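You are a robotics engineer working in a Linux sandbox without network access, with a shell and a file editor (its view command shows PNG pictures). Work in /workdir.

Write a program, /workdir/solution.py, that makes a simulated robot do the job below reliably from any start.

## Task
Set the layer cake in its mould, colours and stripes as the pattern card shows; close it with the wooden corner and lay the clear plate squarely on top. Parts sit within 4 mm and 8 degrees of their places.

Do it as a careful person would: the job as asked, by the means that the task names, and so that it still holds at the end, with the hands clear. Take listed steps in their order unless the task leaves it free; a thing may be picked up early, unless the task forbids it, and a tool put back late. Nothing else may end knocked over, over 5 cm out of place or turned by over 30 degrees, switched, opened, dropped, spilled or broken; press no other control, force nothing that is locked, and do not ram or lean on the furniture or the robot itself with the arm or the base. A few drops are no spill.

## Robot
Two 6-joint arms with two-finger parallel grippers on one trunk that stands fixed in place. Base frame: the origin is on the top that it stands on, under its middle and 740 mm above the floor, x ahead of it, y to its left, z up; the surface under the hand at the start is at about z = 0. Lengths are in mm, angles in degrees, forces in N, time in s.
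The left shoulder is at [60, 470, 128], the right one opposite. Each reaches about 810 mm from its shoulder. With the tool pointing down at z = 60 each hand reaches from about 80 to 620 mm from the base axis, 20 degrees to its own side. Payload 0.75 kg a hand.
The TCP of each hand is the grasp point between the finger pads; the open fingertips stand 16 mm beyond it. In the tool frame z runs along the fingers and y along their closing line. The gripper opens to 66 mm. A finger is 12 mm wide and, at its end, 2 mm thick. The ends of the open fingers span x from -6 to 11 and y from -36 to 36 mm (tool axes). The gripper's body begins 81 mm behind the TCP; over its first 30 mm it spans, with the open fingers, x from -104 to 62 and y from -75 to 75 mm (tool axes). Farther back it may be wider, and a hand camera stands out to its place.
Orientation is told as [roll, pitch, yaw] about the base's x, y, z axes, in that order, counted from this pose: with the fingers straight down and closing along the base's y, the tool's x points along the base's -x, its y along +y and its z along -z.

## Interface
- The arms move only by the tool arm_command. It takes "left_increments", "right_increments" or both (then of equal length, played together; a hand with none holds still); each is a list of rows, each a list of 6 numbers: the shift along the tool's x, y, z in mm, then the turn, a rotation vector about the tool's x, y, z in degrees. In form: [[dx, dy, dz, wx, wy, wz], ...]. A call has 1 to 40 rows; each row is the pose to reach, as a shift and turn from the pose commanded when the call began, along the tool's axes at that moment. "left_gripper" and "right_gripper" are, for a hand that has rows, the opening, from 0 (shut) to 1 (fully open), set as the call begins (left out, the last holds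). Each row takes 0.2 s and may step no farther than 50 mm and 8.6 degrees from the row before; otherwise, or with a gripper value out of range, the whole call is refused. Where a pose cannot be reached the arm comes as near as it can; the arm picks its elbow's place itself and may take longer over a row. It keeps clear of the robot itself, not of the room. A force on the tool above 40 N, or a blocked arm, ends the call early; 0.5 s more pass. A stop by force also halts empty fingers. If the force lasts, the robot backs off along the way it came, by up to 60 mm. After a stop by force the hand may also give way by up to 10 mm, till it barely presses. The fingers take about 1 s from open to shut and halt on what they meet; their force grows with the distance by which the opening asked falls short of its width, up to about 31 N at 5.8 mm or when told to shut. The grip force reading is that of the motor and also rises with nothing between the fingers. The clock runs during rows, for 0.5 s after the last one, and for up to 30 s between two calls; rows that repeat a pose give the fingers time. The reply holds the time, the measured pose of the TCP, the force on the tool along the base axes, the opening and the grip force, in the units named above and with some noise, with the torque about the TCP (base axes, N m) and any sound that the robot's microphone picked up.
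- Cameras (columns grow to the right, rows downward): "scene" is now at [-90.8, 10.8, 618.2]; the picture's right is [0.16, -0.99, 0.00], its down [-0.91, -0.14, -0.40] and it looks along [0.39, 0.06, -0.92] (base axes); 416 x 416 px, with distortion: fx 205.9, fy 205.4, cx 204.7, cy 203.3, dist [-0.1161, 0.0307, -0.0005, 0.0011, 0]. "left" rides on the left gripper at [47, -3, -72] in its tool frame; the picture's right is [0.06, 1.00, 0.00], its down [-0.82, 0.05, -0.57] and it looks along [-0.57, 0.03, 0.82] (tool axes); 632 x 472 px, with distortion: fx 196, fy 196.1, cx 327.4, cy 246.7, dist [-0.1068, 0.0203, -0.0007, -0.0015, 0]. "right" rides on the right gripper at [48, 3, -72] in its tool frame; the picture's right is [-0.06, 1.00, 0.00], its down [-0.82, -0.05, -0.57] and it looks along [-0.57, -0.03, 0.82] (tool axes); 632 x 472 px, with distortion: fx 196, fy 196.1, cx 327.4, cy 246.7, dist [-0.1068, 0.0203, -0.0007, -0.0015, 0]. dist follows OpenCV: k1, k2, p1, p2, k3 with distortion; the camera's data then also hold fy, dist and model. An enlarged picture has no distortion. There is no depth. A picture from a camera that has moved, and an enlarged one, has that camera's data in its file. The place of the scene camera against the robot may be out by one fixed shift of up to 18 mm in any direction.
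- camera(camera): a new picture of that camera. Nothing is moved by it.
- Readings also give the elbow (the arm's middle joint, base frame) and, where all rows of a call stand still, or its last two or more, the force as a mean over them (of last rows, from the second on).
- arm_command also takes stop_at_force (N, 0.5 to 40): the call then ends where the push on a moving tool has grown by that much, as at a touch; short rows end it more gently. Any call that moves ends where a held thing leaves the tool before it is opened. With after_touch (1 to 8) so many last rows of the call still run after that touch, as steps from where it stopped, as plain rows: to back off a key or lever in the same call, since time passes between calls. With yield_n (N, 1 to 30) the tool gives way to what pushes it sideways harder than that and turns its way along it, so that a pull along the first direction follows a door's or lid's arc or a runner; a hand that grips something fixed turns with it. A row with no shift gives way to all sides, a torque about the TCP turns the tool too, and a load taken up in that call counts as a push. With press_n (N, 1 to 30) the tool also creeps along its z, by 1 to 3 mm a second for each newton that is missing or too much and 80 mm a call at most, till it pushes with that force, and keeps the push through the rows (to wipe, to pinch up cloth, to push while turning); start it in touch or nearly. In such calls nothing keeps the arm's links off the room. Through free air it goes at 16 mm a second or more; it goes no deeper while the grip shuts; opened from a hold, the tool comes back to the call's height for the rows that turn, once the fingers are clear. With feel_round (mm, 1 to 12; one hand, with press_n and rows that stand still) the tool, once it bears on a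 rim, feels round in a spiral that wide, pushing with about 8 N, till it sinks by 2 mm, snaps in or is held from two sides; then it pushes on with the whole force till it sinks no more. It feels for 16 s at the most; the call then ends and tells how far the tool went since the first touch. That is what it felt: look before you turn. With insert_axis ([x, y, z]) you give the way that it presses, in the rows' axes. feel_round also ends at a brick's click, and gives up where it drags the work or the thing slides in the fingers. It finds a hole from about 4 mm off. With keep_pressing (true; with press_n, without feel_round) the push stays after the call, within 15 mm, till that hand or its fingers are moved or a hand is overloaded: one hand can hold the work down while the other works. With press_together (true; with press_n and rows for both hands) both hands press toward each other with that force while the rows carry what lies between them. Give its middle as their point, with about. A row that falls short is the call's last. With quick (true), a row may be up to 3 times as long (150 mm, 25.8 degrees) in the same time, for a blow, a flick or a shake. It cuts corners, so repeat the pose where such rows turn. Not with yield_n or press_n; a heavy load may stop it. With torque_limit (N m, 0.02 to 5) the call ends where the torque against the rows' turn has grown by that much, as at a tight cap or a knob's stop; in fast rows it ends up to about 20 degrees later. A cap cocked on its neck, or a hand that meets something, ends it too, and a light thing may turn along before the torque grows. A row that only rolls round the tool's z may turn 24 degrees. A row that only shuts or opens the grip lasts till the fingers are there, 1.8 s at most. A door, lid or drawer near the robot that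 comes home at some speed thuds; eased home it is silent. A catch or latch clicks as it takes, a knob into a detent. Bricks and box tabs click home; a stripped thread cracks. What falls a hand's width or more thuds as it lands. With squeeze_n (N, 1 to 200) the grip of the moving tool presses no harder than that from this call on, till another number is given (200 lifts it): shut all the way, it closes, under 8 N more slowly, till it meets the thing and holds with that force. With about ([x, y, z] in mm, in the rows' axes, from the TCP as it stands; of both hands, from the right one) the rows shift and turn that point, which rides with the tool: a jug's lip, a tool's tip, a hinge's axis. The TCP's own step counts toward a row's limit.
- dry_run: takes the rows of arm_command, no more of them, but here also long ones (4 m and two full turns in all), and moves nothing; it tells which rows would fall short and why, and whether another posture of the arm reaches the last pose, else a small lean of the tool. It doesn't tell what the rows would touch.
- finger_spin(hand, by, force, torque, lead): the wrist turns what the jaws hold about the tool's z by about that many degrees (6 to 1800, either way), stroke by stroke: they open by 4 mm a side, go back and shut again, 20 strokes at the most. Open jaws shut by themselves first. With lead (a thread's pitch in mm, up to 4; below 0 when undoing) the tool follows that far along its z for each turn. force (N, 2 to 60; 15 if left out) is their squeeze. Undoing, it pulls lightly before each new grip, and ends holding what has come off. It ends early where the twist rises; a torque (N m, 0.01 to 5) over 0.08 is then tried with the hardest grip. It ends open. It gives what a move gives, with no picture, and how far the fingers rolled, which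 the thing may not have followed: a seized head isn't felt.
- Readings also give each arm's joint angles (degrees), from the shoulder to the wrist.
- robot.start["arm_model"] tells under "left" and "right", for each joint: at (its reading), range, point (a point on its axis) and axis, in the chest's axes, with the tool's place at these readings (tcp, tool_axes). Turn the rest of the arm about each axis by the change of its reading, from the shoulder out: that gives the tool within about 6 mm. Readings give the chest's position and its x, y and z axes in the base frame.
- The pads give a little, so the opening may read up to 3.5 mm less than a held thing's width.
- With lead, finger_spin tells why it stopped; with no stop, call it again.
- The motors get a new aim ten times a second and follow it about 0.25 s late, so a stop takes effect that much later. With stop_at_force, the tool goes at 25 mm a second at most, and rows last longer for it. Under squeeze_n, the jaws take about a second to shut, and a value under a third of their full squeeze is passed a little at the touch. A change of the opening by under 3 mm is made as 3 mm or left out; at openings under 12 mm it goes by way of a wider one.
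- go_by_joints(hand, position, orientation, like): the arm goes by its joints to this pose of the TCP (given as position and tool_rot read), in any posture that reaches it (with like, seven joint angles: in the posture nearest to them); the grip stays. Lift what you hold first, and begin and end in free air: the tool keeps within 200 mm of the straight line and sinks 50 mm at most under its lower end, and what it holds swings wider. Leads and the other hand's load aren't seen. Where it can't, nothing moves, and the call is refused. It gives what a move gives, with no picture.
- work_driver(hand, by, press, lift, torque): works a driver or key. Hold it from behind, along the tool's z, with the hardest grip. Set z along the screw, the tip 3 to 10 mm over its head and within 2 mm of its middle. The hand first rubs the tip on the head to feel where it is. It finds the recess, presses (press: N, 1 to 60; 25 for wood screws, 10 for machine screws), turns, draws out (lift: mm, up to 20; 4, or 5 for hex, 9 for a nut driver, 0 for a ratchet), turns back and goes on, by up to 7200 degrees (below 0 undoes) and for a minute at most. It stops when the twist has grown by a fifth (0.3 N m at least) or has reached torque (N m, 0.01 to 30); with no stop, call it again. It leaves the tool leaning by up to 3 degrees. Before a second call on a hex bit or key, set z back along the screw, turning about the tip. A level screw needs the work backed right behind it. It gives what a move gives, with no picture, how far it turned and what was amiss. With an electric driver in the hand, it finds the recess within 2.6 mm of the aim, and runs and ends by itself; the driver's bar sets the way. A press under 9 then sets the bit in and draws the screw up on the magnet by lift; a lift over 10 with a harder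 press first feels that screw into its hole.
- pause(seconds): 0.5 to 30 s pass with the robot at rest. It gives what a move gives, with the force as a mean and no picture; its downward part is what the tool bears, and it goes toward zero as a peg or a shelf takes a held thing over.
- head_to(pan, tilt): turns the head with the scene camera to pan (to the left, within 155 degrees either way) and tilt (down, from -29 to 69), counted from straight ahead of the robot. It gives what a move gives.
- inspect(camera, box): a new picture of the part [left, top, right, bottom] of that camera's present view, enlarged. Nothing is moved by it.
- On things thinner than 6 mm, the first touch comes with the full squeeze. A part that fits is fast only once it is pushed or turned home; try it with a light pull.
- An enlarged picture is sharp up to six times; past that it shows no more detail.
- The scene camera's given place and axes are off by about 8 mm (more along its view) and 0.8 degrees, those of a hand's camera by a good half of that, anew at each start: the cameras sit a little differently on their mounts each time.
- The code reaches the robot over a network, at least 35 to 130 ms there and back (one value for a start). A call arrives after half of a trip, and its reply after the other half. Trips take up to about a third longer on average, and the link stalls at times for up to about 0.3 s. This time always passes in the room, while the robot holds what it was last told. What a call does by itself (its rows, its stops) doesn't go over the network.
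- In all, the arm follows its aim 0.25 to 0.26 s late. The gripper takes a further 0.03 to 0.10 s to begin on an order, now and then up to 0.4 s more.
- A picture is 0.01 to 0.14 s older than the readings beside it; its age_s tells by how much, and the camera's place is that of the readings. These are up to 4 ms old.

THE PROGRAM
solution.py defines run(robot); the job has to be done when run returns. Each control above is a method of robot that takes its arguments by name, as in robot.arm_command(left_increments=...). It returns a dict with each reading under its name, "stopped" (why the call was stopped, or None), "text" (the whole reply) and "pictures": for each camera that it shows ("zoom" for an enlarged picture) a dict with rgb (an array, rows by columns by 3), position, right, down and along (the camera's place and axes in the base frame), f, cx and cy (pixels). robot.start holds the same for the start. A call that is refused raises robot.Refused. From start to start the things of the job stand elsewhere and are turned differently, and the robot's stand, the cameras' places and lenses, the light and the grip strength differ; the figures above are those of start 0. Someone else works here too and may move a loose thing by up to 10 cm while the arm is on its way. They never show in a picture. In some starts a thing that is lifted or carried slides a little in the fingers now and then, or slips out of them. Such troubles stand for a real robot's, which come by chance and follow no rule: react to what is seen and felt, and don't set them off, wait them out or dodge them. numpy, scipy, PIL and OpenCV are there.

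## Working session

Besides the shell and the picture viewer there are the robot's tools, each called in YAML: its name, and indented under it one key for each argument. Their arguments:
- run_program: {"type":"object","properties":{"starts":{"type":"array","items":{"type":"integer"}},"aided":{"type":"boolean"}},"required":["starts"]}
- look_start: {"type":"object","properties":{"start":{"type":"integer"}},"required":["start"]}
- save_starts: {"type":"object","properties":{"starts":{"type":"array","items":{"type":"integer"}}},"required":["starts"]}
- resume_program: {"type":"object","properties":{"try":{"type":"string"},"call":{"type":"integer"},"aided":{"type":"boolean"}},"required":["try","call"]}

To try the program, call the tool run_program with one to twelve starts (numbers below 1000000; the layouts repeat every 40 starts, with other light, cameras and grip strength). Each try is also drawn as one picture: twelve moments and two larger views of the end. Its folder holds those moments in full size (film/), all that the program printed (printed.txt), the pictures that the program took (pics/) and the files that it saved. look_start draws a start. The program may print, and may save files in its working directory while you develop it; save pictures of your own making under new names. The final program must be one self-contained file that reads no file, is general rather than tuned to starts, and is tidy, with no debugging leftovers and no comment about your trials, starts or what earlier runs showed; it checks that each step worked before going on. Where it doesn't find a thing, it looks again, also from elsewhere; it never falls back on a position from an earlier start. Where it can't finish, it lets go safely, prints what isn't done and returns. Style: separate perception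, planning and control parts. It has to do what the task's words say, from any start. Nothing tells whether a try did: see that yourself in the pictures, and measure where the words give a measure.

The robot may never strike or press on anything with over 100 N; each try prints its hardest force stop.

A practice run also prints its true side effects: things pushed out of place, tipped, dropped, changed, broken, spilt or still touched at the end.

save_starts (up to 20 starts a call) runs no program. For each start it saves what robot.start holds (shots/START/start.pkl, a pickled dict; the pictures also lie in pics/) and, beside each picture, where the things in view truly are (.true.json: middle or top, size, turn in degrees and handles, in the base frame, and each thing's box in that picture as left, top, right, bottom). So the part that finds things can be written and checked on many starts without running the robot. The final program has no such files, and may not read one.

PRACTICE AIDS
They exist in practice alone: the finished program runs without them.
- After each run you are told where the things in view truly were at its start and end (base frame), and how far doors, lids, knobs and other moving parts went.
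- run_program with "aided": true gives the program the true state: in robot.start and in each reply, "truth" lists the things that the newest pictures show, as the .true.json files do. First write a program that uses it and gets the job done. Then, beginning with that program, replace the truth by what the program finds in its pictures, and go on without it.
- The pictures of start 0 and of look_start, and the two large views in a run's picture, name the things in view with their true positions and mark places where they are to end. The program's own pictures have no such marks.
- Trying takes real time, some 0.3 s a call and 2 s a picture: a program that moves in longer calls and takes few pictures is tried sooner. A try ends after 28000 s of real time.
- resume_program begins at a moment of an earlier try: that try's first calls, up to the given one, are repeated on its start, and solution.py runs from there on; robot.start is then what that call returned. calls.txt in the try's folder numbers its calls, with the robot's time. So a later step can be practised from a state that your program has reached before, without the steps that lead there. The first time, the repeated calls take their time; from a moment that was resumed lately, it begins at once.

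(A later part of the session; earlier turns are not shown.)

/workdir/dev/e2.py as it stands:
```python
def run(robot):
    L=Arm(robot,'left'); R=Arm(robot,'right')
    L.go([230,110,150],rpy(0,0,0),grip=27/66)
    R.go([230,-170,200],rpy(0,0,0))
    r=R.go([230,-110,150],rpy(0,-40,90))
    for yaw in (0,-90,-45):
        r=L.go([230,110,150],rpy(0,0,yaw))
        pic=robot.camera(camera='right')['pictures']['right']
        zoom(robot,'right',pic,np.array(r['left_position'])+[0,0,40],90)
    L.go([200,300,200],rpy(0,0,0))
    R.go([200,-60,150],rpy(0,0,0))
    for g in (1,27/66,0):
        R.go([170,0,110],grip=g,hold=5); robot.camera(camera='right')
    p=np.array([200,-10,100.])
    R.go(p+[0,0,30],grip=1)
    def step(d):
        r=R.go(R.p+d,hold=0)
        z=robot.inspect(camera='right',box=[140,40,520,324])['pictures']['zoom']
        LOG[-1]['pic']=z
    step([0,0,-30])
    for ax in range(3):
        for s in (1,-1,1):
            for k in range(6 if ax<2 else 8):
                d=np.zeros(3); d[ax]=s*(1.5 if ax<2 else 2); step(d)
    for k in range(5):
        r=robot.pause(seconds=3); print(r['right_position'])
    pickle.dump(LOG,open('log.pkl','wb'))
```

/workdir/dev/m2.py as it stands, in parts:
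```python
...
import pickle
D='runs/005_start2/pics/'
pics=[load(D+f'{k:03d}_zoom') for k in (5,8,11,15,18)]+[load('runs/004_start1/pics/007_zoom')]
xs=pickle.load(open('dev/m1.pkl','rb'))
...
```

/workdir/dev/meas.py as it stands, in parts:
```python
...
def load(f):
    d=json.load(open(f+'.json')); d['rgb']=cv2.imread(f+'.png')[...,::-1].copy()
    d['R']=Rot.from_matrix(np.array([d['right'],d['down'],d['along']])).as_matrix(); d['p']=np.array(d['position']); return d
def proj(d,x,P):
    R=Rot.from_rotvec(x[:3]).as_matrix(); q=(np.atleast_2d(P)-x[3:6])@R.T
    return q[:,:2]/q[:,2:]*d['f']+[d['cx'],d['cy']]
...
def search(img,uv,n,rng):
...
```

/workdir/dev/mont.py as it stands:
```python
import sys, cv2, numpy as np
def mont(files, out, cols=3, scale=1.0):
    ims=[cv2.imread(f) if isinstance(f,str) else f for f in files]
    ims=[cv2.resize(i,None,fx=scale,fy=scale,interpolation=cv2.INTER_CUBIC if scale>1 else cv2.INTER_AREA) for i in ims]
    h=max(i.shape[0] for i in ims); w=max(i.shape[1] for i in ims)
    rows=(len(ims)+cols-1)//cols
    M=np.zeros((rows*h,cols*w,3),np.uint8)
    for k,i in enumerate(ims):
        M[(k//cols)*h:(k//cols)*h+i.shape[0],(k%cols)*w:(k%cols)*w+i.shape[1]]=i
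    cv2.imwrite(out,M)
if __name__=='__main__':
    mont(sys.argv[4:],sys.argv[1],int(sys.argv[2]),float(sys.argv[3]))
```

View /workdir/view/a.png

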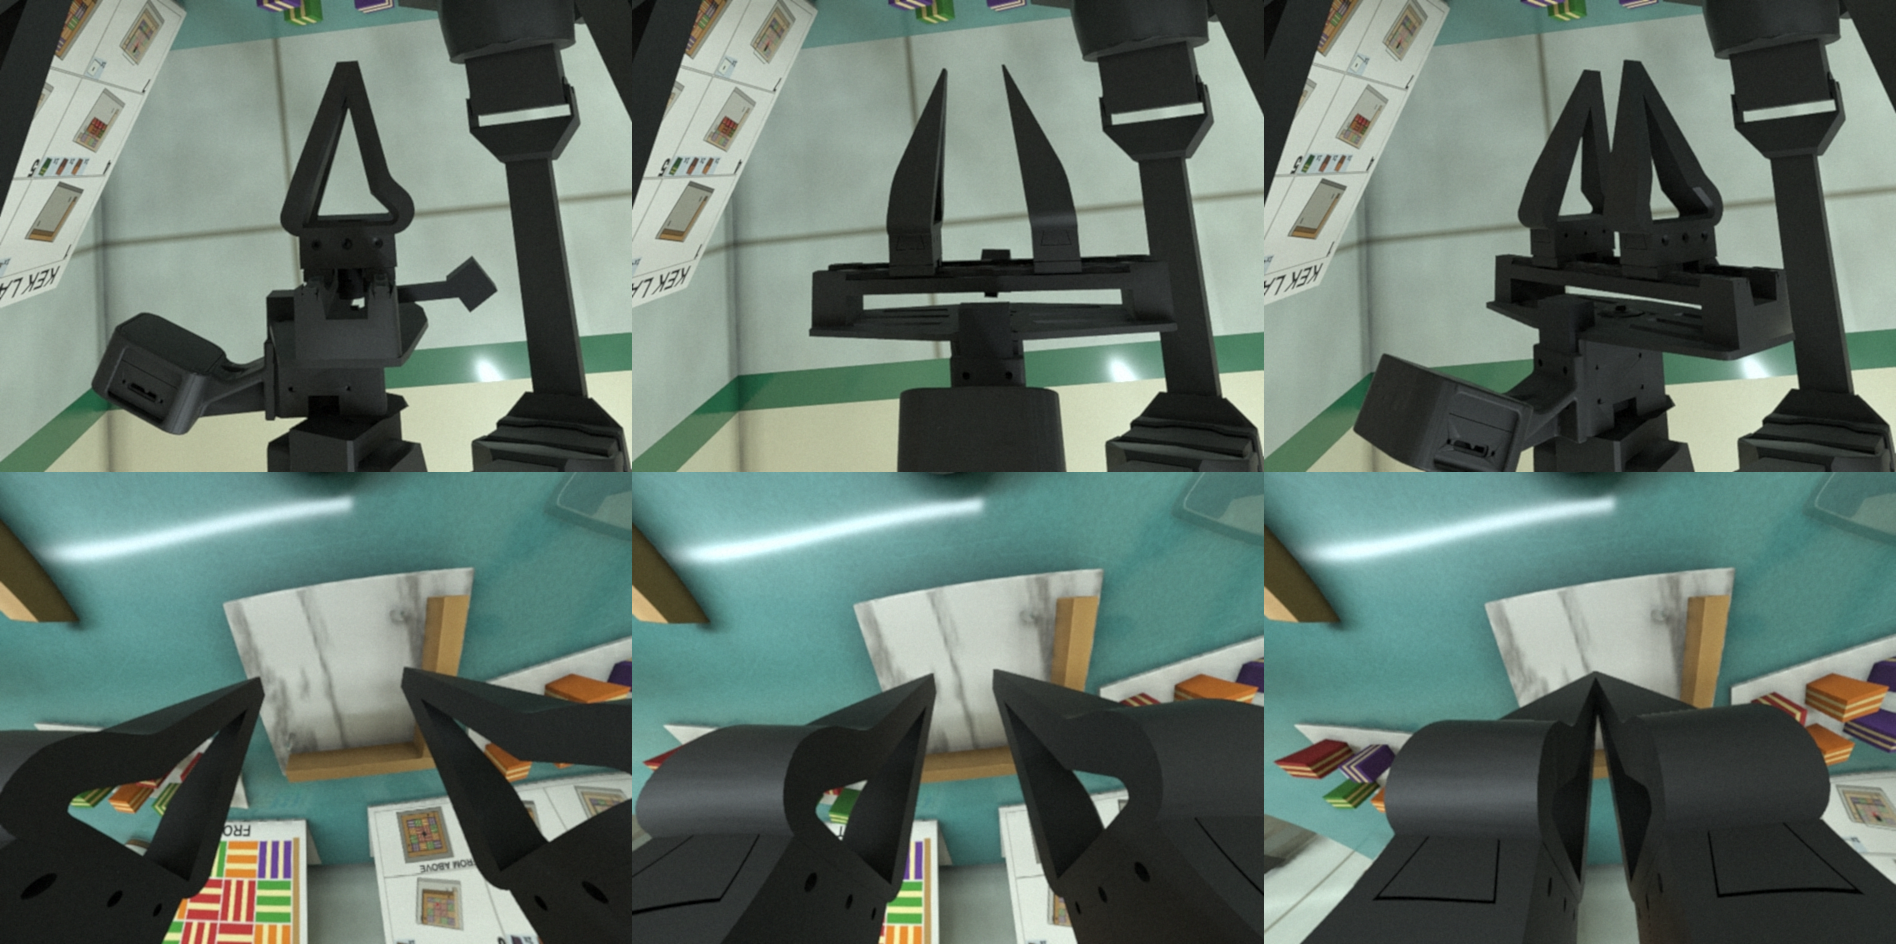

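```bash
cd /workdir; cat > dev/kin.py <<'E'
import numpy as np, pickle
from scipy.spatial.transform import Rotation as Rot
R0=np.diag([-1.,1,-1])
def rpy(r,p,y): return Rot.from_euler('xyz',[r,p,y],degrees=True).as_matrix()@R0
J=[0,1,3,4,5,6]
class Kin:
    def __init__(s,m):
        s.at=np.array(m['at'])[J]; s.pt=np.array(m['point'])[J]+[0,0,128]; s.ax=np.array(m['axis'])[J]; s.ax/=np.linalg.norm(s.ax,axis=1)[:,None]
        s.tcp=np.array(m['tcp'])+[0,0,128]; s.R=Rot.from_matrix(np.array(m['tool_axes']).T).as_matrix()
    def fk(s,q):
        R=np.eye(3); t=np.zeros(3); A=[];P=[]
        for a,p,d in zip(s.ax,s.pt,q-s.at):
            A.append(R@a); P.append(R@p+t)
            r=Rot.from_rotvec(a*np.radians(d)).as_matrix(); t=t+R@(p-r@p); R=R@r
        p=R@s.tcp+t; A=np.array(A); P=np.array(P)
        return p,R@s.R,np.r_[np.cross(A,p-P).T*np.pi/180,A.T]
    def ik(s,p,R,q):
        q=np.array(q,float)
        for _ in range(15):
            a,b,Jm=s.fk(q); e=np.r_[p-a,Rot.from_matrix(R@b.T).as_rotvec(degrees=True)]
            q=q+np.clip(np.linalg.solve(Jm,e),-10,10)
        return q
E
cat > dev/a2.py <<'E'
import sys; sys.path.insert(0,'dev')
from kin import *
np.set_printoptions(suppress=True,linewidth=200,precision=2)
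st=pickle.load(open('shots/2/start.pkl','rb')); K=Kin(st['arm_model']['right'])
L=pickle.load(open('runs/006_start2/log.pkl','rb'))
for e in L:
    if 'pic' not in e: continue
    r=e['r']; q=np.array(r['right_joint angles'])[J]
    qm=K.ik(np.array(r['right_position']),rpy(*r['right_tool_rot']),q); qc=K.ik(e['p'],e['R'],q)
    print(e['p'],np.array(r['right_position'])-e['p'],qc[:3],qm-qc,r['right_force'])
print(q,qm)
E
python3 dev/a2.py
```

```text
[200. -10. 100.] [-0.6 -2.5  0.9] [73.06 26.9  76.37] [ 0.04 -0.   -0.17 -0.14  0.97  0.07] [-0.1, 3.2, 3.0]
[201.5 -10.  100. ] [-1.5 -2.9 -0.8] [72.89 26.99 76.23] [ 0.12 -0.12  0.35 -0.11  0.46  0.14] [-0.5, -0.1, 2.2]
[203. -10. 100.] [-2.  -2.9 -0.7] [72.72 27.08 76.08] [ 0.18 -0.09  0.28 -0.14  0.6   0.22] [-1.7, -5.4, 1.1]
[204.5 -10.  100. ] [-1.9 -3.4 -1.4] [72.55 27.17 75.93] [ 0.15 -0.14  0.51 -0.15  0.42  0.19] [-3.2, -5.4, -0.1]
[206. -10. 100.] [-2.6 -3.7 -1.5] [72.38 27.26 75.78] [ 0.22 -0.24  0.69 -0.15  0.34  0.26] [-2.0, -6.0, -0.1]
[207.5 -10.  100. ] [-2.4 -3.8 -2.1] [72.21 27.35 75.63] [ 0.21 -0.15  0.67 -0.18  0.37  0.25] [-3.4, -10.7, -0.7]
[209. -10. 100.] [-3.4 -3.6 -1.9] [72.04 27.44 75.47] [ 0.32 -0.25  0.8  -0.15  0.25  0.35] [-4.5, -10.2, -1.8]
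[207.5 -10.  100. ] [-1.7 -3.5 -1.8] [72.21 27.35 75.63] [ 0.13 -0.13  0.58 -0.15  0.35  0.06] [-2.5, -8.0, -2.1]
[206. -10. 100.] [-0.2 -3.4 -1.8] [72.38 27.26 75.78] [-0.04 -0.02  0.39 -0.15  0.42 -0.1 ] [-1.3, -6.0, 0.3]
[204.5 -10.  100. ] [ 0.2 -3.1 -1.9] [72.55 27.17 75.93] [-0.07  0.06  0.27 -0.15  0.46 -0.04] [-0.3, -2.3, 0.1]
[203. -10. 100.] [ 0.3 -2.5 -2.1] [72.72 27.08 76.08] [-0.05  0.26 -0.02 -0.18  0.64 -0.01] [-0.6, -2.0, 0.5]
[201.5 -10.  100. ] [ 0.7 -2.4 -2.1] [72.89 26.99 76.23] [-0.09  0.31 -0.09 -0.17  0.67 -0.05] [1.8, 5.1, 2.1]
[200. -10. 100.] [ 0.  -2.1 -2.6] [73.06 26.9  76.37] [ 0.01  0.41 -0.16 -0.2   0.74  0.05] [2.2, 5.9, 1.9]
[201.5 -10.  100. ] [-1.5 -2.2 -2.7] [72.89 26.99 76.23] [ 0.18  0.31  0.02 -0.2   0.65  0.22] [0.4, 0.9, 0.3]
[203. -10. 100.] [-3.  -2.2 -2.7] [72.72 27.08 76.08] [ 0.35  0.22  0.17 -0.2   0.59  0.39] [-0.6, -1.3, 0.0]
[204.5 -10.  100. ] [-2.8 -2.7 -2.7] [72.55 27.17 75.93] [ 0.31  0.13  0.31 -0.2   0.54  0.35] [-0.4, -0.1, 1.1]
[206. -10. 100.] [-3.4 -3.  -2.8] [72.38 27.26 75.78] [ 0.36  0.04  0.48 -0.21  0.46  0.41] [0.0, -3.8, -0.5]
[207.5 -10.  100. ] [-2.6 -3.8 -2.8] [72.21 27.35 75.63] [ 0.24 -0.06  0.66 -0.21  0.39  0.29] [-1.1, -6.2, -0.7]
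[209. -10. 100.] [-3.4 -3.6 -2.8] [72.04 27.44 75.47] [ 0.34 -0.08  0.68 -0.21  0.38  0.39] [-2.6, -8.3, -0.8]
[209.   -8.5 100. ] [-2.4 -4.4 -2.4] [72.1  27.73 74.99] [ 0.19 -0.26  0.9  -0.18  0.24  0.13] [-3.6, -10.6, -1.5]
[209.  -7. 100.] [-1.9 -4.  -1.7] [72.15 28.03 74.51] [ 0.14 -0.18  0.64 -0.18  0.43  0.08] [-3.5, -10.3, -2.7]
[209.   -5.5 100. ] [-1.2 -3.8 -2.8] [72.21 28.32 74.02] [ 0.07 -0.05  0.64 -0.18  0.3   0.01] [-4.1, -11.5, -1.5]
[209.  -4. 100.] [-1.2 -4.6 -2.8] [72.26 28.61 73.53] [ 0.04 -0.21  0.91 -0.18  0.19 -0.02] [-2.9, -10.4, -2.7]
[209.   -2.5 100. ] [-0.7 -4.5 -2.7] [72.31 28.91 73.04] [-0.01 -0.17  0.81 -0.18  0.24 -0.07] [-3.4, -11.1, -1.7]
[209.  -1. 100.] [-0.2 -4.7 -2.9] [72.37 29.21 72.54] [-0.07 -0.17  0.86 -0.18  0.2  -0.03] [-2.7, -11.2, -1.6]
[209.   -2.5 100. ] [-0.2 -2.9 -2.9] [72.31 28.91 73.04] [-0.01  0.19  0.26 -0.18  0.44  0.03] [-1.5, -6.0, -0.7]
[209.  -4. 100.] [-0.3 -1.9 -3.4] [72.26 28.61 73.53] [ 0.05  0.47 -0.12 -0.21  0.63  0.09] [1.8, 5.1, 2.3]
[209.   -5.5 100. ] [-0.7 -1.  -4.3] [72.21 28.32 74.02] [ 0.1   0.75 -0.41 -0.15  0.77  0.13] [1.6, 6.7, 2.1]
[209.  -7. 100.] [-1.1 -1.7 -7.4] [72.15 28.03 74.51] [ 0.13  1.03 -0.26 -0.17  0.75  0.17] [3.2, 10.7, 0.6]
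[209.   -8.5 100. ] [-1.6 -1.6 -9.5] [72.1  27.73 74.99] [ 0.18  1.28 -0.26 -0.14  0.72  0.2 ] [4.3, 11.8, 1.1]
[209. -10. 100.] [ -2.1  -1.4 -11.2] [72.04 27.44 75.47] [ 0.28  1.58 -0.41 -0.23  0.86  0.33] [4.8, 13.5, -0.5]
[209.   -8.5 100. ] [ -2.1  -2.9 -11.1] [72.1  27.73 74.99] [ 0.23  1.29  0.06 -0.23  0.68  0.27] [1.9, 6.1, -1.1]
[209.  -7. 100.] [ -2.   -4.3 -10.8] [72.15 28.03 74.51] [ 0.15  0.94  0.58 -0.2   0.42  0.19] [-1.1, -0.1, -3.4]
[209.   -5.5 100. ] [-1.7 -4.1 -8.2] [72.21 28.32 74.02] [ 0.13  0.64  0.56 -0.2   0.42  0.17] [-1.9, -5.5, -4.1]
[209.  -4. 100.] [-1.1 -4.1 -6.4] [72.26 28.61 73.53] [ 0.03  0.45  0.52 -0.14  0.46  0.06] [-2.3, -7.2, -3.0]
[209.   -2.5 100. ] [-0.8 -4.9 -4.6] [72.31 28.91 73.04] [-0.01  0.06  0.8  -0.18  0.34  0.02] [-2.2, -9.0, -2.3]
[209.  -1. 100.] [-0.3 -4.4 -2.6] [72.37 29.21 72.54] [-0.05 -0.13  0.73 -0.18  0.29 -0.01] [-3.9, -10.9, -1.4]
[209.  -1. 102.] [-0.8 -4.8 -3.5] [72.37 29.12 72.29] [ 0.   -0.14  0.92 -0.21  0.2   0.05] [-3.0, -10.5, -1.7]
[209.  -1. 104.] [-0.9 -4.  -4.1] [72.37 29.04 72.04] [ 0.04  0.04  0.74 -0.21  0.2   0.08] [-3.6, -9.8, -2.6]
[209.  -1. 106.] [-0.7 -3.9 -4.9] [72.37 28.96 71.79] [ 0.04  0.17  0.68 -0.24  0.23  0.08] [-3.5, -10.1, -1.7]
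[209.  -1. 108.] [-0.9 -4.  -5.4] [72.37 28.88 71.53] [ 0.02  0.17  0.77 -0.14  0.17  0.04] [-1.8, -9.5, -1.7]
[209.  -1. 110.] [-1.  -4.5 -7.3] [72.37 28.8  71.27] [ 0.03  0.28  0.96 -0.21  0.06  0.07] [-2.6, -5.3, -2.6]
[209.  -1. 112.] [-0.8 -4.2 -6.9] [72.37 28.73 71.01] [ 0.02  0.33  0.8  -0.21  0.17  0.06] [-2.5, -8.2, -3.1]
[209.  -1. 114.] [-0.8 -3.4 -6.7] [72.37 28.66 70.74] [ 0.05  0.48  0.52 -0.2   0.31  0.08] [-1.4, -7.7, -3.4]
[209.  -1. 116.] [-0.7 -3.7 -7.9] [72.37 28.59 70.47] [ 0.    0.55  0.62 -0.14  0.25  0.02] [-1.7, -6.6, -3.7]
[209.  -1. 114.] [-0.7 -3.7 -5.7] [72.37 28.66 70.74] [ 0.    0.48  0.32 -0.14  0.63  0.02] [-0.1, -0.1, 0.7]
[209.  -1. 112.] [-0.6 -2.7 -3.7] [72.37 28.73 71.01] [ 0.03  0.38  0.1  -0.14  0.64  0.05] [1.2, 2.5, 1.3]
[209.  -1. 110.] [ 0.  -2.  -2.2] [72.37 28.8  71.27] [ 0.    0.34 -0.13 -0.18  0.68  0.03] [2.3, 3.9, 2.4]
[209.  -1. 108.] [-0.3 -2.7 -2.9] [72.37 28.88 71.53] [ 0.01  0.21  0.22 -0.18  0.46  0.04] [1.9, 4.2, 2.4]
[209.  -1. 106.] [-0.1 -2.3 -1.4] [72.37 28.96 71.79] [-0.01  0.17 -0.01 -0.15  0.63  0.02] [2.0, 3.8, 3.4]
[209.  -1. 104.] [-0.5 -2.7 -1.5] [72.37 29.04 72.04] [ 0.02  0.07  0.18 -0.15  0.54  0.05] [1.0, 4.0, 3.1]
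[209.  -1. 102.] [-0.2 -2.2  0.4] [72.37 29.12 72.29] [ 0.02 -0.05  0.01 -0.18  0.61  0.05] [0.2, 2.3, 2.9]
[209.  -1. 100.] [-0.2 -2.3  0.6] [72.37 29.21 72.54] [ 0.01 -0.08  0.02 -0.19  0.63  0.05] [0.4, 0.5, 4.3]
[209.  -1. 102.] [-0.3 -2.4 -1.6] [72.37 29.12 72.29] [ 0.02 -0.01  0.33 -0.19  0.25  0.06] [-1.3, -3.8, 0.8]
[209.  -1. 104.] [-0.5 -2.8 -3.6] [72.37 29.04 72.04] [ 0.02  0.14  0.47 -0.15  0.18  0.05] [-0.6, -1.3, 0.3]
[209.  -1. 106.] [-0.8 -3.8 -5.2] [72.37 28.96 71.79] [ 0.01  0.22  0.66 -0.14  0.24  0.04] [-2.9, -8.6, -2.9]
[209.  -1. 108.] [-1.  -4.2 -7.1] [72.37 28.88 71.53] [ 0.05  0.34  0.82 -0.21  0.14  0.08] [-2.4, -6.6, -2.2]
[209.  -1. 110.] [-0.8 -3.7 -5.9] [72.37 28.8  71.27] [ 0.04  0.4   0.5  -0.21  0.41  0.08] [-2.5, -6.7, -2.7]
[209.  -1. 112.] [-0.6 -3.5 -6.3] [72.37 28.73 71.01] [ 0.03  0.46  0.47 -0.21  0.37  0.06] [-1.9, -8.1, -2.7]
[209.  -1. 114.] [-0.7 -3.2 -6.7] [72.37 28.66 70.74] [ 0.05  0.52  0.44 -0.2   0.34  0.08] [-2.7, -7.8, -3.4]
[209.  -1. 116.] [-1.  -3.8 -8.1] [72.37 28.59 70.47] [ 0.05  0.59  0.6  -0.17  0.33  0.07] [-2.1, -5.8, -3.0]
[72.4 29.2 71.  -0.1 81.4 72.3] [72.41 29.18 71.07 -0.13 81.3  72.38]
```

```bash
cd /workdir; cat > dev/m3.py <<'E'
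import sys; sys.path.insert(0,'dev')
from meas import *
from kin import *
from mont import mont
st=pickle.load(open('shots/2/start.pkl','rb')); pc=st['pictures']['right']
Rt=rpy(*st['right_tool_rot']); Rc=np.array([pc['right'],pc['down'],pc['along']])@Rt; pcam=Rt.T@(pc['position']-st['right_position'])
print(Rc.round(4),pcam)
x=np.r_[Rot.from_matrix(Rc).as_rotvec(),pcam]
D='runs/005_start2/pics/'
pics=[load(D+f'{k:03d}_zoom') for k in (22,24,27,5,15)]; gaps=[66.1,27,0,66.1,66.1]
g=dict(y=0,z=16,x1=5,x0=-5,t=2,s1=.3,s0=.4,so=.48,si=.08,g0=0,rx=0,rz=0)
def lines(g,gap):
    E=[]
    for s in (-1,1):
        def P(xs,outer,d):
            return [g['x1']+g['s1']*d if xs>0 else g['x0']-g['s0']*d, s*(gap/2+g['g0']+(g['t']+g['so']*d if outer else g['si']*d)), -d]
        E+=[(P(1,1,0),P(1,1,25)),(P(1,0,0),P(-1,0,0)),(P(-1,0,0),P(-1,0,30)),(P(1,0,0),P(1,1,0)),(P(1,0,0),P(1,0,30))]
    E=np.array(E,float)
    return E@Rot.from_rotvec([g['rx'],0,g['rz']],degrees=True).as_matrix().T+[0,g['y'],g['z']]
lab={0:[(133,228),(147,280),(541,200),(531,256)],1:[(250,220),(258,273),(419,209),(415,263)]}
def r0(z):
    h=dict(g); h.update(zip(('y','z','x1','x0'),z)); o=[]
    for k,u in lab.items():
        E=lines(h,gaps[k]); o.append((proj(pics[k],x,np.array([E[1,0],E[1,1],E[6,0],E[6,1]]))-u).ravel())
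    return np.concatenate(o)
r=least_squares(r0,[0,16,5,-5]); print(r.x,r.fun.round(1)); g.update(zip(('y','z','x1','x0'),r.x))
fr=np.linspace(.1,.9,20); free=list(g)
def pts(g,gap):
    E=lines(g,gap); return (E[:,0,None]+(E[:,1]-E[:,0])[:,None]*fr[None,:,None]).reshape(-1,3),np.repeat(E[:,1]-E[:,0],20,0)
for rng in (12,8,5,3,2,2):
    obs=[]
    for d,gap in zip(pics,gaps):
        P,T=pts(g,gap); uv=proj(d,x,P); t=proj(d,x,P+T*1e-3)-uv; t/=np.linalg.norm(t,axis=1)[:,None]; n=np.c_[-t[:,1],t[:,0]]
        s,gr,mn=search(d['rgb'],uv,n,rng); kind=np.arange(len(P))//20%5
        ok=(uv>8).all(1)&(uv<[624,464]).all(1)&(abs(s)<rng-.1)&np.where(kind==4,(gr>1.5)&(gr<9),gr>12)
        if gap==0: ok&=kind==0
        obs.append((np.where(ok)[0],(uv+s[:,None]*n)[ok],n[ok]))
    def res(z):
        h=dict(zip(free,z))
        return np.concatenate([((proj(d,x,pts(h,gap)[0][i])-q)*n).sum(1) for d,gap,(i,q,n) in zip(pics,gaps,obs)]+[[(h['s1']-.3)*3,(h['s0']-.4)*3]])
    r=least_squares(res,[g[k] for k in free],loss='cauchy',f_scale=.5*max(1,rng/3)); g.update(zip(free,r.x))
print({k:round(float(v),3) for k,v in g.items()},np.median(abs(r.fun)))
ims=[]
for d,gap,(i,q,n) in zip(pics[:3],gaps,obs):
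    im=np.clip(d['rgb'][...,::-1]*1.6,0,255).astype(np.uint8).copy()
    for k,u in enumerate(proj(d,x,pts(g,gap)[0])): cv2.circle(im,tuple(int(round(v)) for v in u),1,(0,255,0) if k in i else (0,0,255),-1)
    ims.append(im[150:])
mont(ims,'view/a.png',3,1)
E
python3 dev/m3.py
```

```text
[[-5.950e-02  9.982e-01 -1.000e-04]
 [-8.173e-01 -4.880e-02 -5.743e-01]
 [-5.732e-01 -3.400e-02  8.187e-01]] [ 47.42139604   2.85594784 -71.71655847]
[ 2.82778909 12.65130166 14.43884523  4.79304459] [-0.8 -2.2 -0.4 -1.7 -0.   2.5  0.3  1.6  1.  -0.9  0.5 -0.7 -1.1  0.5
  0.6  0.8]
{'y': 2.719, 'z': 12.836, 'x1': 14.528, 'x0': 4.603, 't': 1.675, 's1': 0.197, 's0': 0.367, 'so': 0.435, 'si': 0.1, 'g0': -0.064, 'rx': 0.055, 'rz': -0.586} 0.2309826368307026
```

View /workdir/view/a.png

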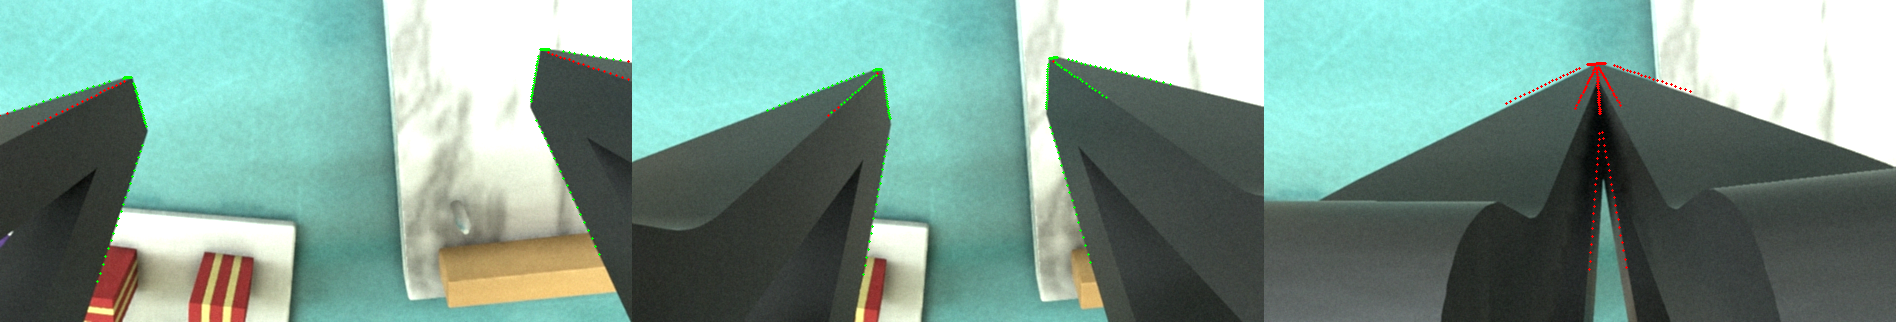

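```bash
cd /workdir; mkdir -p src; cat > src/10_geometry.py <<'E'
import numpy as np
import cv2
from scipy.ndimage import gaussian_filter1d
from scipy.spatial import ConvexHull
from scipy.spatial.transform import Rotation

# ----------------------------------------------------------------------------------------------
# Geometry: poses are 4 x 4 matrices, lengths are in mm, angles in degrees
# ----------------------------------------------------------------------------------------------

RAD = np.pi / 180
DOWN = np.diag([-1.0, 1.0, -1.0, 1.0])


def shift(x=0.0, y=0.0, z=0.0):
    pose = np.eye(4)
    pose[:3, 3] = x, y, z
    return pose


def turn(x=0.0, y=0.0, z=0.0):
    pose = np.eye(4)
    pose[:3, :3] = Rotation.from_rotvec([x, y, z], degrees=True).as_matrix()
    return pose


def flat(x, y, z, yaw):
    return shift(x, y, z) @ turn(z=yaw)


def inv(pose):
    return np.linalg.inv(pose)


def apply(pose, points):
    return np.asarray(points, float) @ pose[:3, :3].T + pose[:3, 3]


def nudged(pose, step):
    """The pose shifted by step[:3] and turned about its own origin by step[3:], in outer axes."""
    out = turn(*step[3:]) @ pose
    out[:3, 3] = pose[:3, 3] + step[:3]
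    return out


def step_between(a, b):
    """The step with nudged(a, step) == b."""
    spin = Rotation.from_matrix(b[:3, :3] @ a[:3, :3].T).as_rotvec(degrees=True)
    return np.r_[b[:3, 3] - a[:3, 3], spin]


def yaw_of(pose):
    return np.degrees(np.arctan2(pose[1, 0] - pose[0, 1], pose[0, 0] + pose[1, 1]))


def lean_of(pose):
    return np.degrees(np.arccos(min(1.0, abs(pose[2, 2]))))


def wrap(angle, period=360.0):
    return (angle + period / 2) % period - period / 2


def norm(vector):
    return float(np.linalg.norm(vector))

E
cat > src/30_fit.py <<'E'

# ----------------------------------------------------------------------------------------------
# Perception, part 1: shapes, and fitting their edges to a picture
# ----------------------------------------------------------------------------------------------

class Solid:
    """A convex piece of a thing. Its paint is a colour, or a function of points on it."""

    def __init__(self, corners, paint):
        self.corners = np.array(corners, float)
        self.planes = np.unique(ConvexHull(self.corners).equations.round(5), axis=0)
        self.paint = paint


def box_corners(low, high):
    return [(x, y, z) for x in (low[0], high[0]) for y in (low[1], high[1]) for z in (low[2], high[2])]


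def outline(ring, bottom, top):
    """The edges of an upright prism."""
    edges = []
    for a, b in zip(ring, ring[1:] + ring[:1]):
        edges += [((*a, top), (*b, top)), ((*a, bottom), (*b, bottom)), ((*a, bottom), (*a, top))]
    return edges


def square(half_x, half_y):
    return [(-half_x, -half_y), (half_x, -half_y), (half_x, half_y), (-half_x, half_y)]


class Body:
    """A rigid thing: its solids, the edges to be looked for, and its pose as far as it is known."""

    def __init__(self, pose, solids, edges=()):
        self.pose = pose
        self.solids = solids
        self.edges = np.array(edges, float).reshape(-1, 2, 3)
        self.match = 0.0
        self.seen = 0

    @property
    def place(self):
        return self.pose[:3, 3]

    def corners(self):
        return apply(self.pose, np.vstack([solid.corners for solid in self.solids]))


def camera_pose(picture):
    pose = shift(*picture["position"])
    axes = np.array([picture["right"], picture["down"], picture["along"]]).T
    pose[:3, :3] = Rotation.from_matrix(axes).as_matrix()
    return pose


def opponent(rgb):
    """Colour as (half the brightness, red against green, yellow against blue)."""
    return np.asarray(rgb, np.float32) @ np.float32([[0.17, 0.7, 0.35], [0.17, -0.7, 0.35], [0.17, 0, -0.7]])


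class View:
    """A picture without distortion; read is where its camera is said to be, pose where it is."""

    def __init__(self, picture, gain=1.0):
        self.rgb = picture["rgb"].astype(np.float32) * np.float32(gain)
        self.colour = opponent(self.rgb)
        self.size = np.array(self.rgb.shape[1::-1])
        self.f = picture["f"]
        self.centre = np.array([picture["cx"], picture["cy"]])
        self.read = camera_pose(picture)
        self.pose = self.read.copy()
        self.doubt = None

    def project(self, points):
        local = apply(inv(self.pose), points)
        return local[..., :2] / np.maximum(local[..., 2:], 1e-3) * self.f + self.centre

    def rays(self, pixels):
        pixels = np.asarray(pixels, float)
        local = np.concatenate([(pixels - self.centre) / self.f, np.ones_like(pixels[..., :1])], -1)
        return local @ self.pose[:3, :3].T

    def on_level(self, pixels, z):
        rays = self.rays(pixels)
        return self.pose[:3, 3] + rays * (z - self.pose[2, 3]) / rays[..., 2:]

    def inside(self, pixels, margin=0.0):
        return ((pixels >= margin) & (pixels <= self.size - 1 - margin)).all(-1)

    def pick(self, image, pixels):
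        """Values of an image at pixels given as rows by columns by 2."""
        return cv2.remap(image, pixels.astype(np.float32), None, cv2.INTER_LINEAR, borderMode=cv2.BORDER_REPLICATE)


def render(view, bodies, pixels):
    """What each pixel should show: depth, colour and the number of the body (-1: the table)."""
    rays = view.rays(pixels)
    depth = np.full(len(rays), np.inf)
    colour = np.tile(np.array(TABLE, float), (len(rays), 1))
    owner = np.full(len(rays), -1)
    for number, body in enumerate(bodies):
        origin = apply(inv(body.pose), view.pose[:3, 3])
        for solid in body.solids:
            outer = view.project(apply(body.pose, solid.corners))
            near = np.flatnonzero(((pixels >= outer.min(0)) & (pixels <= outer.max(0))).all(1))
            if not near.size:
                continue
            local = rays[near] @ body.pose[:3, :3]
            slope = local @ solid.planes[:, :3].T
            slope[slope == 0] = 1e-12
            reach = -(solid.planes[:, :3] @ origin + solid.planes[:, 3]) / slope
            entering = np.where(slope < 0, reach, -np.inf)
            first = entering.max(1)
            hit = (first > 0) & (first < np.where(slope > 0, reach, np.inf).min(1)) & (first < depth[near])
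            upward = solid.planes[entering[hit].argmax(1), :3] @ body.pose[2, :3]
            paint = solid.paint(origin + local[hit] * first[hit, None]) if callable(solid.paint) else solid.paint
            depth[near[hit]] = first[hit]
            colour[near[hit]] = np.asarray(paint) * (0.62 + 0.38 * upward[:, None])
            owner[near[hit]] = number
    return depth, colour, owner


class Marks:
    """Points on the visible edges of bodies, each with the change of colour expected across it."""

    def __init__(self, view, bodies, others=(), spacing=6.0):
        owner, local, along = [], [], []
        for number, body in enumerate(bodies):
            ends = view.project(apply(body.pose, body.edges))
            for (a, b), length in zip(body.edges, np.linalg.norm(ends[:, 1] - ends[:, 0], axis=1)):
                count = int(np.clip(length / spacing, 1, 60))
                local.append(a + np.outer((np.arange(count) + 0.5) / count, b - a))
                along.append(np.tile((b - a) / norm(b - a), (count, 1)))
                owner += [number] * count
        self.bodies = bodies
        self.owner, self.local, self.along = np.array(owner), np.vstack(local), np.vstack(along)
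        self.change = np.zeros_like(self.local)
        self.keep(view.inside(self.locate(view)[1], 4))
        points, pixels, normals = self.locate(view)
        across = np.array([-3.0, -1.0, 1.0, 3.0])
        probes = (pixels[:, None] + across[:, None] * normals[:, None]).reshape(-1, 2)
        everything = list(bodies) + list(others)
        depth, colour, owner = render(view, everything, probes)
        depth, colour, owner = depth.reshape(-1, 4), opponent(colour).reshape(-1, 4, 3), owner.reshape(-1, 4)
        own_depth = apply(inv(view.pose), points)[:, 2]
        slack = 0.4 + 2.5 * own_depth / view.f
        in_front = depth[:, 1:3] < (own_depth - slack)[:, None]
        mine = owner[:, 1:3] == self.owner[:, None]
        hidden = in_front.all(1) | (in_front & ~mine).any(1) | ~mine.any(1)
        clean = np.abs(colour[:, [0, 3]] - colour[:, [1, 2]]).max((1, 2)) < 6
        self.change = colour[:, 2] - colour[:, 1]
        self.keep(~hidden & clean & (np.linalg.norm(self.change, axis=1) > 12))

    def keep(self, chosen):
        self.owner, self.local = self.owner[chosen], self.local[chosen]
        self.along, self.change = self.along[chosen], self.change[chosen]

    def locate(self, view):
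        """The marks in space and in the picture, and the picture's normals to their edges."""
        poses = np.array([body.pose for body in self.bodies])[self.owner]
        points = np.einsum("nij,nj->ni", poses[:, :3, :3], self.local) + poses[:, :3, 3]
        pixels = view.project(points)
        tangent = view.project(points + 0.05 * np.einsum("nij,nj->ni", poses[:, :3, :3], self.along)) - pixels
        tangent /= np.linalg.norm(tangent, axis=1, keepdims=True) + 1e-12
        return points, pixels, tangent[:, ::-1] * [-1, 1]

    def measure(self, view, reach):
        """Where the picture has each edge, within reach pixels, and how clearly (0 to 1)."""
        _, pixels, normals = self.locate(view)
        offsets = np.arange(-reach - 4, reach + 4.1, 0.5)
        line = pixels[:, None] + offsets[:, None] * normals[:, None]
        tangent = (normals[:, ::-1] * [1, -1])[:, None]
        profile = sum(view.pick(view.colour, line + k * tangent) for k in (-1.5, 0, 1.5)) / 3
        contrast = np.linalg.norm(self.change, axis=1)
        signal = np.einsum("nsc,nc->ns", profile, self.change / contrast[:, None])
        slope = gaussian_filter1d(signal, 2.0, axis=1, order=1) * 7 / contrast[:, None]
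        peaks = (slope >= np.roll(slope, 1, 1)) & (slope > np.roll(slope, -1, 1)) & (np.abs(offsets) <= reach)
        worth = np.minimum(slope, 0.9) * (1 - 0.5 * (offsets / reach) ** 2) * peaks
        best = np.clip(worth.argmax(1), 1, len(offsets) - 2)
        rows = np.arange(len(best))
        before, top, after = slope[rows, best - 1], slope[rows, best], slope[rows, best + 1]
        offset = offsets[best] + 0.25 * (before - after) / np.minimum(before - 2 * top + after, -1e-6)
        clear = (worth[rows, best] > 0) * np.clip((top - 0.15) / 0.3, 0, 1) * np.minimum(contrast / 40, 1)
        return pixels + np.clip(offset, -reach, reach)[:, None] * normals, normals, clear


def fit(view, play, camera_play=0.0, others=(), reaches=(8, 5, 3, 2.5), edge_doubt=1.0):
    """Moves the camera and the bodies, the keys of play, so that their edges meet the picture's.

    Each play is the doubt of a pose beforehand: three shifts and three turns, zero where fixed.
    Each body's match becomes the share of its expected edges that were found.
    """
    bodies = list(play)
    doubt = np.concatenate([np.broadcast_to(p, 6) for p in [camera_play, *play.values()]]).astype(float)
    starts = [thing.pose.copy() for thing in [view, *bodies]]
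    state = np.zeros(len(doubt))
    for body in bodies:
        body.match, body.seen = 0.0, 0
    for reach in reaches:
        marks = Marks(view, bodies, others)
        if len(marks.owner) < 6:
            return
        found, normals, clear = marks.measure(view, reach)
        rows = np.arange(len(found))
        for scale in (reach / 2, reach / 3, reach / 4):
            points, pixels, _ = marks.locate(view)
            miss = ((found - pixels) * normals).sum(1)
            local = apply(inv(view.pose), points)
            pull = np.c_[normals, -(normals * local[:, :2]).sum(1) / local[:, 2]] * view.f / local[:, 2:]
            pull = pull @ view.pose[:3, :3].T
            pivots = np.array([body.place for body in bodies])[marks.owner]
            jacobian = np.zeros((len(rows), len(bodies) + 1, 6))
            jacobian[:, 0] = -np.c_[pull, np.cross(points - view.pose[:3, 3], pull) * RAD]
            jacobian[rows, marks.owner + 1] = np.c_[pull, np.cross(points - pivots, pull) * RAD]
            jacobian = jacobian.reshape(len(rows), -1) * doubt
            weight = clear / (1 + (miss / scale) ** 2) ** 2 / edge_doubt ** 2
            information = jacobian.T @ (jacobian * weight[:, None]) + np.eye(len(doubt))
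            state += np.linalg.solve(information, jacobian.T @ (weight * miss) - state)
            for thing, start, step in zip([view, *bodies], starts, (state * doubt).reshape(-1, 6)):
                thing.pose = nudged(start, step)
    view.doubt = np.linalg.inv(information)[:6, :6] * np.outer(doubt[:6], doubt[:6])
    met = (np.abs(((found - marks.locate(view)[1]) * normals).sum(1)) < 1.2) & (clear > 0.1)
    for number, body in enumerate(bodies):
        body.seen = int((marks.owner == number).sum())
        body.match = float(met[marks.owner == number].mean()) if body.seen else 0.0


def search(view, bodies, span, yaws=(0.0,), others=(), cells=12):
    """The level motion of the bodies, all together, that best lays their edges on the picture's.

    It tries shifts of up to span and the given turns, and returns (score from 0 to 1, motion).
    """
    marks = Marks(view, bodies, others)
    if len(marks.owner) < 6:
        return 0.0, np.eye(4)
    marks.keep(np.linspace(0, len(marks.owner) - 1, min(len(marks.owner), 220)).astype(int))
    points, _, normals = marks.locate(view)
    middle = points.mean(0)
    pitch = span / cells
    blur = max(1.0, 0.7 * pitch * view.f / apply(inv(view.pose), middle)[2])
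    smooth = cv2.GaussianBlur(view.colour, (0, 0), blur)
    grid = np.mgrid[-cells:cells + 1, -cells:cells + 1, 0:1].reshape(3, -1).T * pitch
    change = marks.change / (marks.change ** 2).sum(1, keepdims=True)
    best = (-1.0, None)
    for yaw in yaws:
        spin = shift(*middle) @ turn(z=yaw) @ shift(*-middle)
        pixels = view.project(apply(spin, points)[None] + grid[:, None])
        rise = view.pick(smooth, pixels + blur * normals) - view.pick(smooth, pixels - blur * normals)
        score = (np.clip((rise * change).sum(2) / 0.45, -0.5, 1) * view.inside(pixels)).mean(1)
        if score.max() > best[0]:
            best = float(score.max()), shift(*grid[score.argmax()]) @ spin
    return best

E
cat > src/20_things.py <<'E'

# ----------------------------------------------------------------------------------------------
# The things of the job. The mould's axes: x toward its back wall, y toward its left wall.
# ----------------------------------------------------------------------------------------------

BLOCK, BLOCK_HEIGHT = 27.0, 40.0
STRIPE_FROM, STRIPE_TO = 3.1, 7.3       # the cream layers, from a block's middle
TRAY_TOP = 7.0
SLAB_HALF, SLAB_FOOT, FLOOR = 89.7, 4.5, 26.0
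WALL_INSIDE, WALL_OUTSIDE, WALL_END, WALL_TOP = 56.2, 71.9, 73.4, 52.0
LEG_LENGTH, LEG_WIDTH, LEG_HEIGHT = 111.0, 17.9, 26.0
HOLE_ALONG = 88.3                       # from the wooden corner's inner angle
PIN_ALONG, PIN_OUT, PIN_TOP = 32.6, 64.2, 47.0
PLATE_HALF, PLATE_THICKNESS = 54.0, 4.0
KNOB_RADIUS, KNOB_TOP = 9.0, 29.0

TABLE, WHITE, WOOD, CREAM, BLACK = (70, 130, 125), (195, 195, 190), (200, 160, 95), (225, 210, 150), (38, 40, 40)
CAKE = {"red": (175, 52, 55), "orange": (215, 125, 45), "green": (72, 145, 48), "purple": (92, 52, 150)}

E
cat > src/40_models.py <<'E'

def block_body(pose, colour):
    """A block stands on its origin; its stripes run along its x."""
    half = BLOCK / 2

    def paint(points):
        across = np.abs(points[:, 1:2])
        return np.where((across > STRIPE_FROM) & (across < STRIPE_TO), CREAM, CAKE[colour])

    edges = outline(square(half, half), 0, BLOCK_HEIGHT)
    for y in (-STRIPE_TO, -STRIPE_FROM, STRIPE_FROM, STRIPE_TO):
        path = [(-half, y, 0), (-half, y, BLOCK_HEIGHT), (half, y, BLOCK_HEIGHT), (half, y, 0)]
        edges += zip(path, path[1:])
    body = Body(pose, [Solid(box_corners((-half, -half, 0), (half, half, BLOCK_HEIGHT)), paint)], edges)
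    body.colour = colour
    return body


def mould_body(pose):
    inner, outer, end = WALL_INSIDE, WALL_OUTSIDE, -WALL_END
    solids = [Solid(box_corners((-SLAB_HALF, -SLAB_HALF, SLAB_FOOT), (SLAB_HALF, SLAB_HALF, FLOOR)), WHITE),
              Solid(box_corners((inner, end, FLOOR), (outer, outer, WALL_TOP)), WOOD),
              Solid(box_corners((end, inner, FLOOR), (outer, outer, WALL_TOP)), WOOD)]
    ring = [(inner, inner), (inner, end), (outer, end), (outer, outer), (end, outer), (end, inner)]
    edges = outline(ring, FLOOR, WALL_TOP) + outline(square(SLAB_HALF, SLAB_HALF), SLAB_FOOT, FLOOR - 0.3)
    return Body(pose, solids, edges)


def corner_body(pose):
    """The wooden corner has its origin at the foot of its inner angle and its legs along x and y."""
    out, end = -LEG_WIDTH, LEG_LENGTH
    solids = [Solid(box_corners((out, out, 0), (end, 0, LEG_HEIGHT)), WOOD),
              Solid(box_corners((out, out, 0), (0, end, LEG_HEIGHT)), WOOD)]
    ring = [(0, 0), (end, 0), (end, out), (out, out), (out, end), (0, end)]
    return Body(pose, solids, outline(ring, 0, LEG_HEIGHT))


def fingers_body(pose, gap):
    """The fingers have the tool's axes and their origin midway between their tips."""
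    solids, edges = [], []
    for side in (-1, 1):
        def point(near, outer, back):
            x = 5 + 0.2 * back if near else -5 - 0.367 * back
            return x, side * (gap / 2 + (1.65 + 0.435 * back if outer else 0.1 * back)), -back

        solids.append(Solid([point(n, o, b) for n in (0, 1) for o in (0, 1) for b in (0, 60)], BLACK))
        solids.append(Solid(box_corners((-28, side * (gap / 2 + 4), -62), (28, side * (gap / 2 + 26), -52)), BLACK))
        edges += [(point(1, 1, 0), point(1, 1, 25)), (point(1, 0, 0), point(0, 0, 0)),
                  (point(0, 0, 0), point(0, 0, 30)), (point(1, 0, 0), point(1, 1, 0))]
    return Body(pose, solids, edges)

E
cat > dev/lib.py <<'E'
import glob, json, pickle, sys, os
for _f in sorted(glob.glob('/workdir/src/*.py')):
    exec(compile(open(_f).read(),_f,'exec'))
np.set_printoptions(suppress=True,linewidth=200,precision=2)
sys.path.insert(0,'/workdir/dev')
from mont import mont
def loadpic(f):
    f=f.replace('.png',''); d=json.load(open(f+'.json')); d['rgb']=cv2.imread(f+'.png')[...,::-1].copy(); return d
def overlay(view,bodies,others=(),k=1):
    im=np.clip(view.rgb[...,::-1],0,255).astype(np.uint8); im=cv2.resize(im,None,fx=k,fy=k,interpolation=cv2.INTER_CUBIC) if k!=1 else im.copy()
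    m=Marks(view,bodies,others)
    if len(m.owner)==0: return im
    f,n,c=m.measure(view,2.5); p=m.locate(view)[1]; e=abs(((f-p)*n).sum(1))
    for u,a,b in zip(p,e,c):
        cv2.circle(im,tuple(int(round(v)) for v in (u+.5)*k-.5),1,(255,0,255) if b<=.1 else (0,255,0) if a<.6 else (0,255,255) if a<1.2 else (0,0,255),-1)
    return im
E
cat > dev/a3.py <<'E'
exec(open('/workdir/dev/lib.py').read())
from kin import Kin,J,rpy
import time
st=pickle.load(open('shots/2/start.pkl','rb')); K=Kin(st['arm_model']['right'])
Tt=shift(*st['right_position']); Tt[:3,:3]=rpy(*st['right_tool_rot']); mount=inv(Tt)@camera_pose(st['pictures']['right'])
L=[e for e in pickle.load(open('runs/006_start2/log.pkl','rb')) if 'pic' in e]
mould=mould_body(flat(207,11,0,1)); err=np.array([6,-2,3.5,-1,-3.2,3.6]); out=[]
t0=time.time()
for e in L:
    v=View(e['pic']); v.pose=nudged(v.read,err)
    fing=fingers_body(v.pose@inv(mount)@shift(9.6,2.7,12.8),66)
    fit(v,{mould:0},[8,8,8,3,3,3],[fing]); err=step_between(v.read,v.pose)
    q=np.array(e['r']['right_joint angles'])[J]
    A=v.read@inv(mount); B=v.pose@inv(mount)
    qm=K.ik(A[:3,3],A[:3,:3],q); qt=K.ik(B[:3,3],B[:3,:3],q); qc=K.ik(e['p'],e['R'],q)
    out.append((qc,qm,qt,step_between(A,B)))
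print(time.time()-t0,len(L),mould.match,np.sqrt(np.diag(v.doubt)))
out=np.array(out)
try:
    import matplotlib; matplotlib.use('Agg'); import matplotlib.pyplot as plt
    f,ax=plt.subplots(3,6,figsize=(19,9))
    for j in range(6):
        ax[0,j].plot(out[:,0,j],'.-'); ax[0,j].plot(out[:,1,j],'.-'); ax[1,j].plot(out[:,2,j]-out[:,1,j],'.-'); ax[2,j].plot(out[:,3,j],'.-')
    plt.tight_layout(); plt.savefig('view/a.png',dpi=95)
except Exception as ex: print(ex)
cv2.imwrite('view/b.png',overlay(v,[mould],[fing]))
E
python3 dev/a3.py
```

```text
2.729314088821411 61 0.6127819548872181 [0.6  0.88 0.14 0.27 0.15 0.08]
No module named 'matplotlib'
```

```bash
cd /workdir; cat >> dev/lib.py <<'E'
def plot(panels,out,cols,w=310,h=260):
    ims=[]
    for title,series in panels:
        im=np.full((h,w,3),255,np.uint8); series=[np.asarray(s,float) for s in series]
        ys=np.concatenate([s if s.ndim==1 else s[:,1] for s in series]); lo,hi=ys.min(),ys.max()+1e-9
        xs=np.concatenate([np.arange(len(s)) if s.ndim==1 else s[:,0] for s in series]); xl,xh=xs.min(),xs.max()+1e-9
        for s,c in zip(series,[(200,80,0),(0,0,220),(0,150,0),(0,140,220),(150,0,150),(0,0,0)]*3):
            x,y=(np.arange(len(s)),s) if s.ndim==1 else s.T
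            p=np.c_[10+(x-xl)/(xh-xl)*(w-20),h-15-(y-lo)/(hi-lo)*(h-40)].astype(np.int32)
            if s.ndim==1: cv2.polylines(im,[p],False,c,1,cv2.LINE_AA)
            for u in p: cv2.circle(im,tuple(u.tolist()),2,c,-1)
        cv2.putText(im,f'{title} y[{lo:.2f},{hi:.2f}] x[{xl:.1f},{xh:.1f}]',(4,14),0,.42,(0,0,0),1,cv2.LINE_AA); cv2.rectangle(im,(0,0),(w-1,h-1),(150,150,150))
        ims.append(im)
    mont(ims,out,cols,1)
E
python3 - <<'E'
s=open('/workdir/dev/a3.py').read()
s=s[:s.index('try:')]+'''plot([(f'q{j}',[out[:,0,j],out[:,1,j]]) for j in range(6)]+[(f'true-read q{j}',[out[:,2,j]-out[:,1,j]]) for j in range(6)]+[(f'err{j}',[out[:,3,j]]) for j in range(6)],'view/a.png',6)
cv2.imwrite('view/b.png',overlay(v,[mould],[fing]))
print(np.diff(out[:,1,:3],axis=0).T.round(2))
'''
open('/workdir/dev/a3.py','w').write(s)
E
python3 dev/a3.py
```

```text
4.06985330581665 61 0.6127819548872181 [0.6  0.88 0.14 0.27 0.15 0.08]
[[-0.09 -0.09 -0.21 -0.1  -0.2  -0.07 -0.01  0.    0.16  0.17  0.12  0.3  -0.    0.   -0.27 -0.08 -0.31 -0.06 -0.08  0.   -0.   -0.   -0.02  0.02  0.    0.04 -0.02  0.02 -0.01 -0.02  0.   -0.
   0.03 -0.01 -0.04  0.02  0.08  0.01 -0.01  0.01  0.01 -0.01  0.    0.02 -0.01 -0.05  0.03  0.03 -0.04  0.01 -0.    0.02  0.01 -0.03  0.03 -0.02  0.04 -0.02 -0.   -0.  ]
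 [-0.08  0.08  0.07 -0.01  0.15  0.07  0.02 -0.   -0.02  0.05  0.02 -0.04  0.01  0.    0.01  0.    0.02  0.    0.15  0.38  0.43  0.13  0.34  0.3   0.02 -0.01  0.07 -0.07 -0.01 -0.02 -0.01 -0.03
   0.02 -0.   -0.04  0.04  0.07  0.01 -0.    0.02 -0.04  0.02  0.05 -0.04  0.01  0.04 -0.03  0.01 -0.04 -0.    0.03  0.02  0.01  0.03 -0.02  0.01 -0.02 -0.02  0.04  0.01]
 [ 0.32 -0.12 -0.01 -0.02 -0.06 -0.17 -0.05 -0.    0.06 -0.07 -0.    0.18  0.   -0.   -0.02 -0.01 -0.03 -0.03 -0.43 -0.6  -0.53 -0.21 -0.57 -0.53 -0.03  0.11  0.15  0.66  0.51  0.31  0.   -0.01
  -0.58 -0.45 -0.17 -0.49 -0.32 -0.27 -0.21 -0.37  0.01 -0.46 -0.5  -0.08 -0.04 -0.1   0.11  0.55  0.2   0.37 -0.02  0.29  0.02 -0.02 -0.05 -0.05 -0.65 -0.19 -0.4  -0.18]]
```

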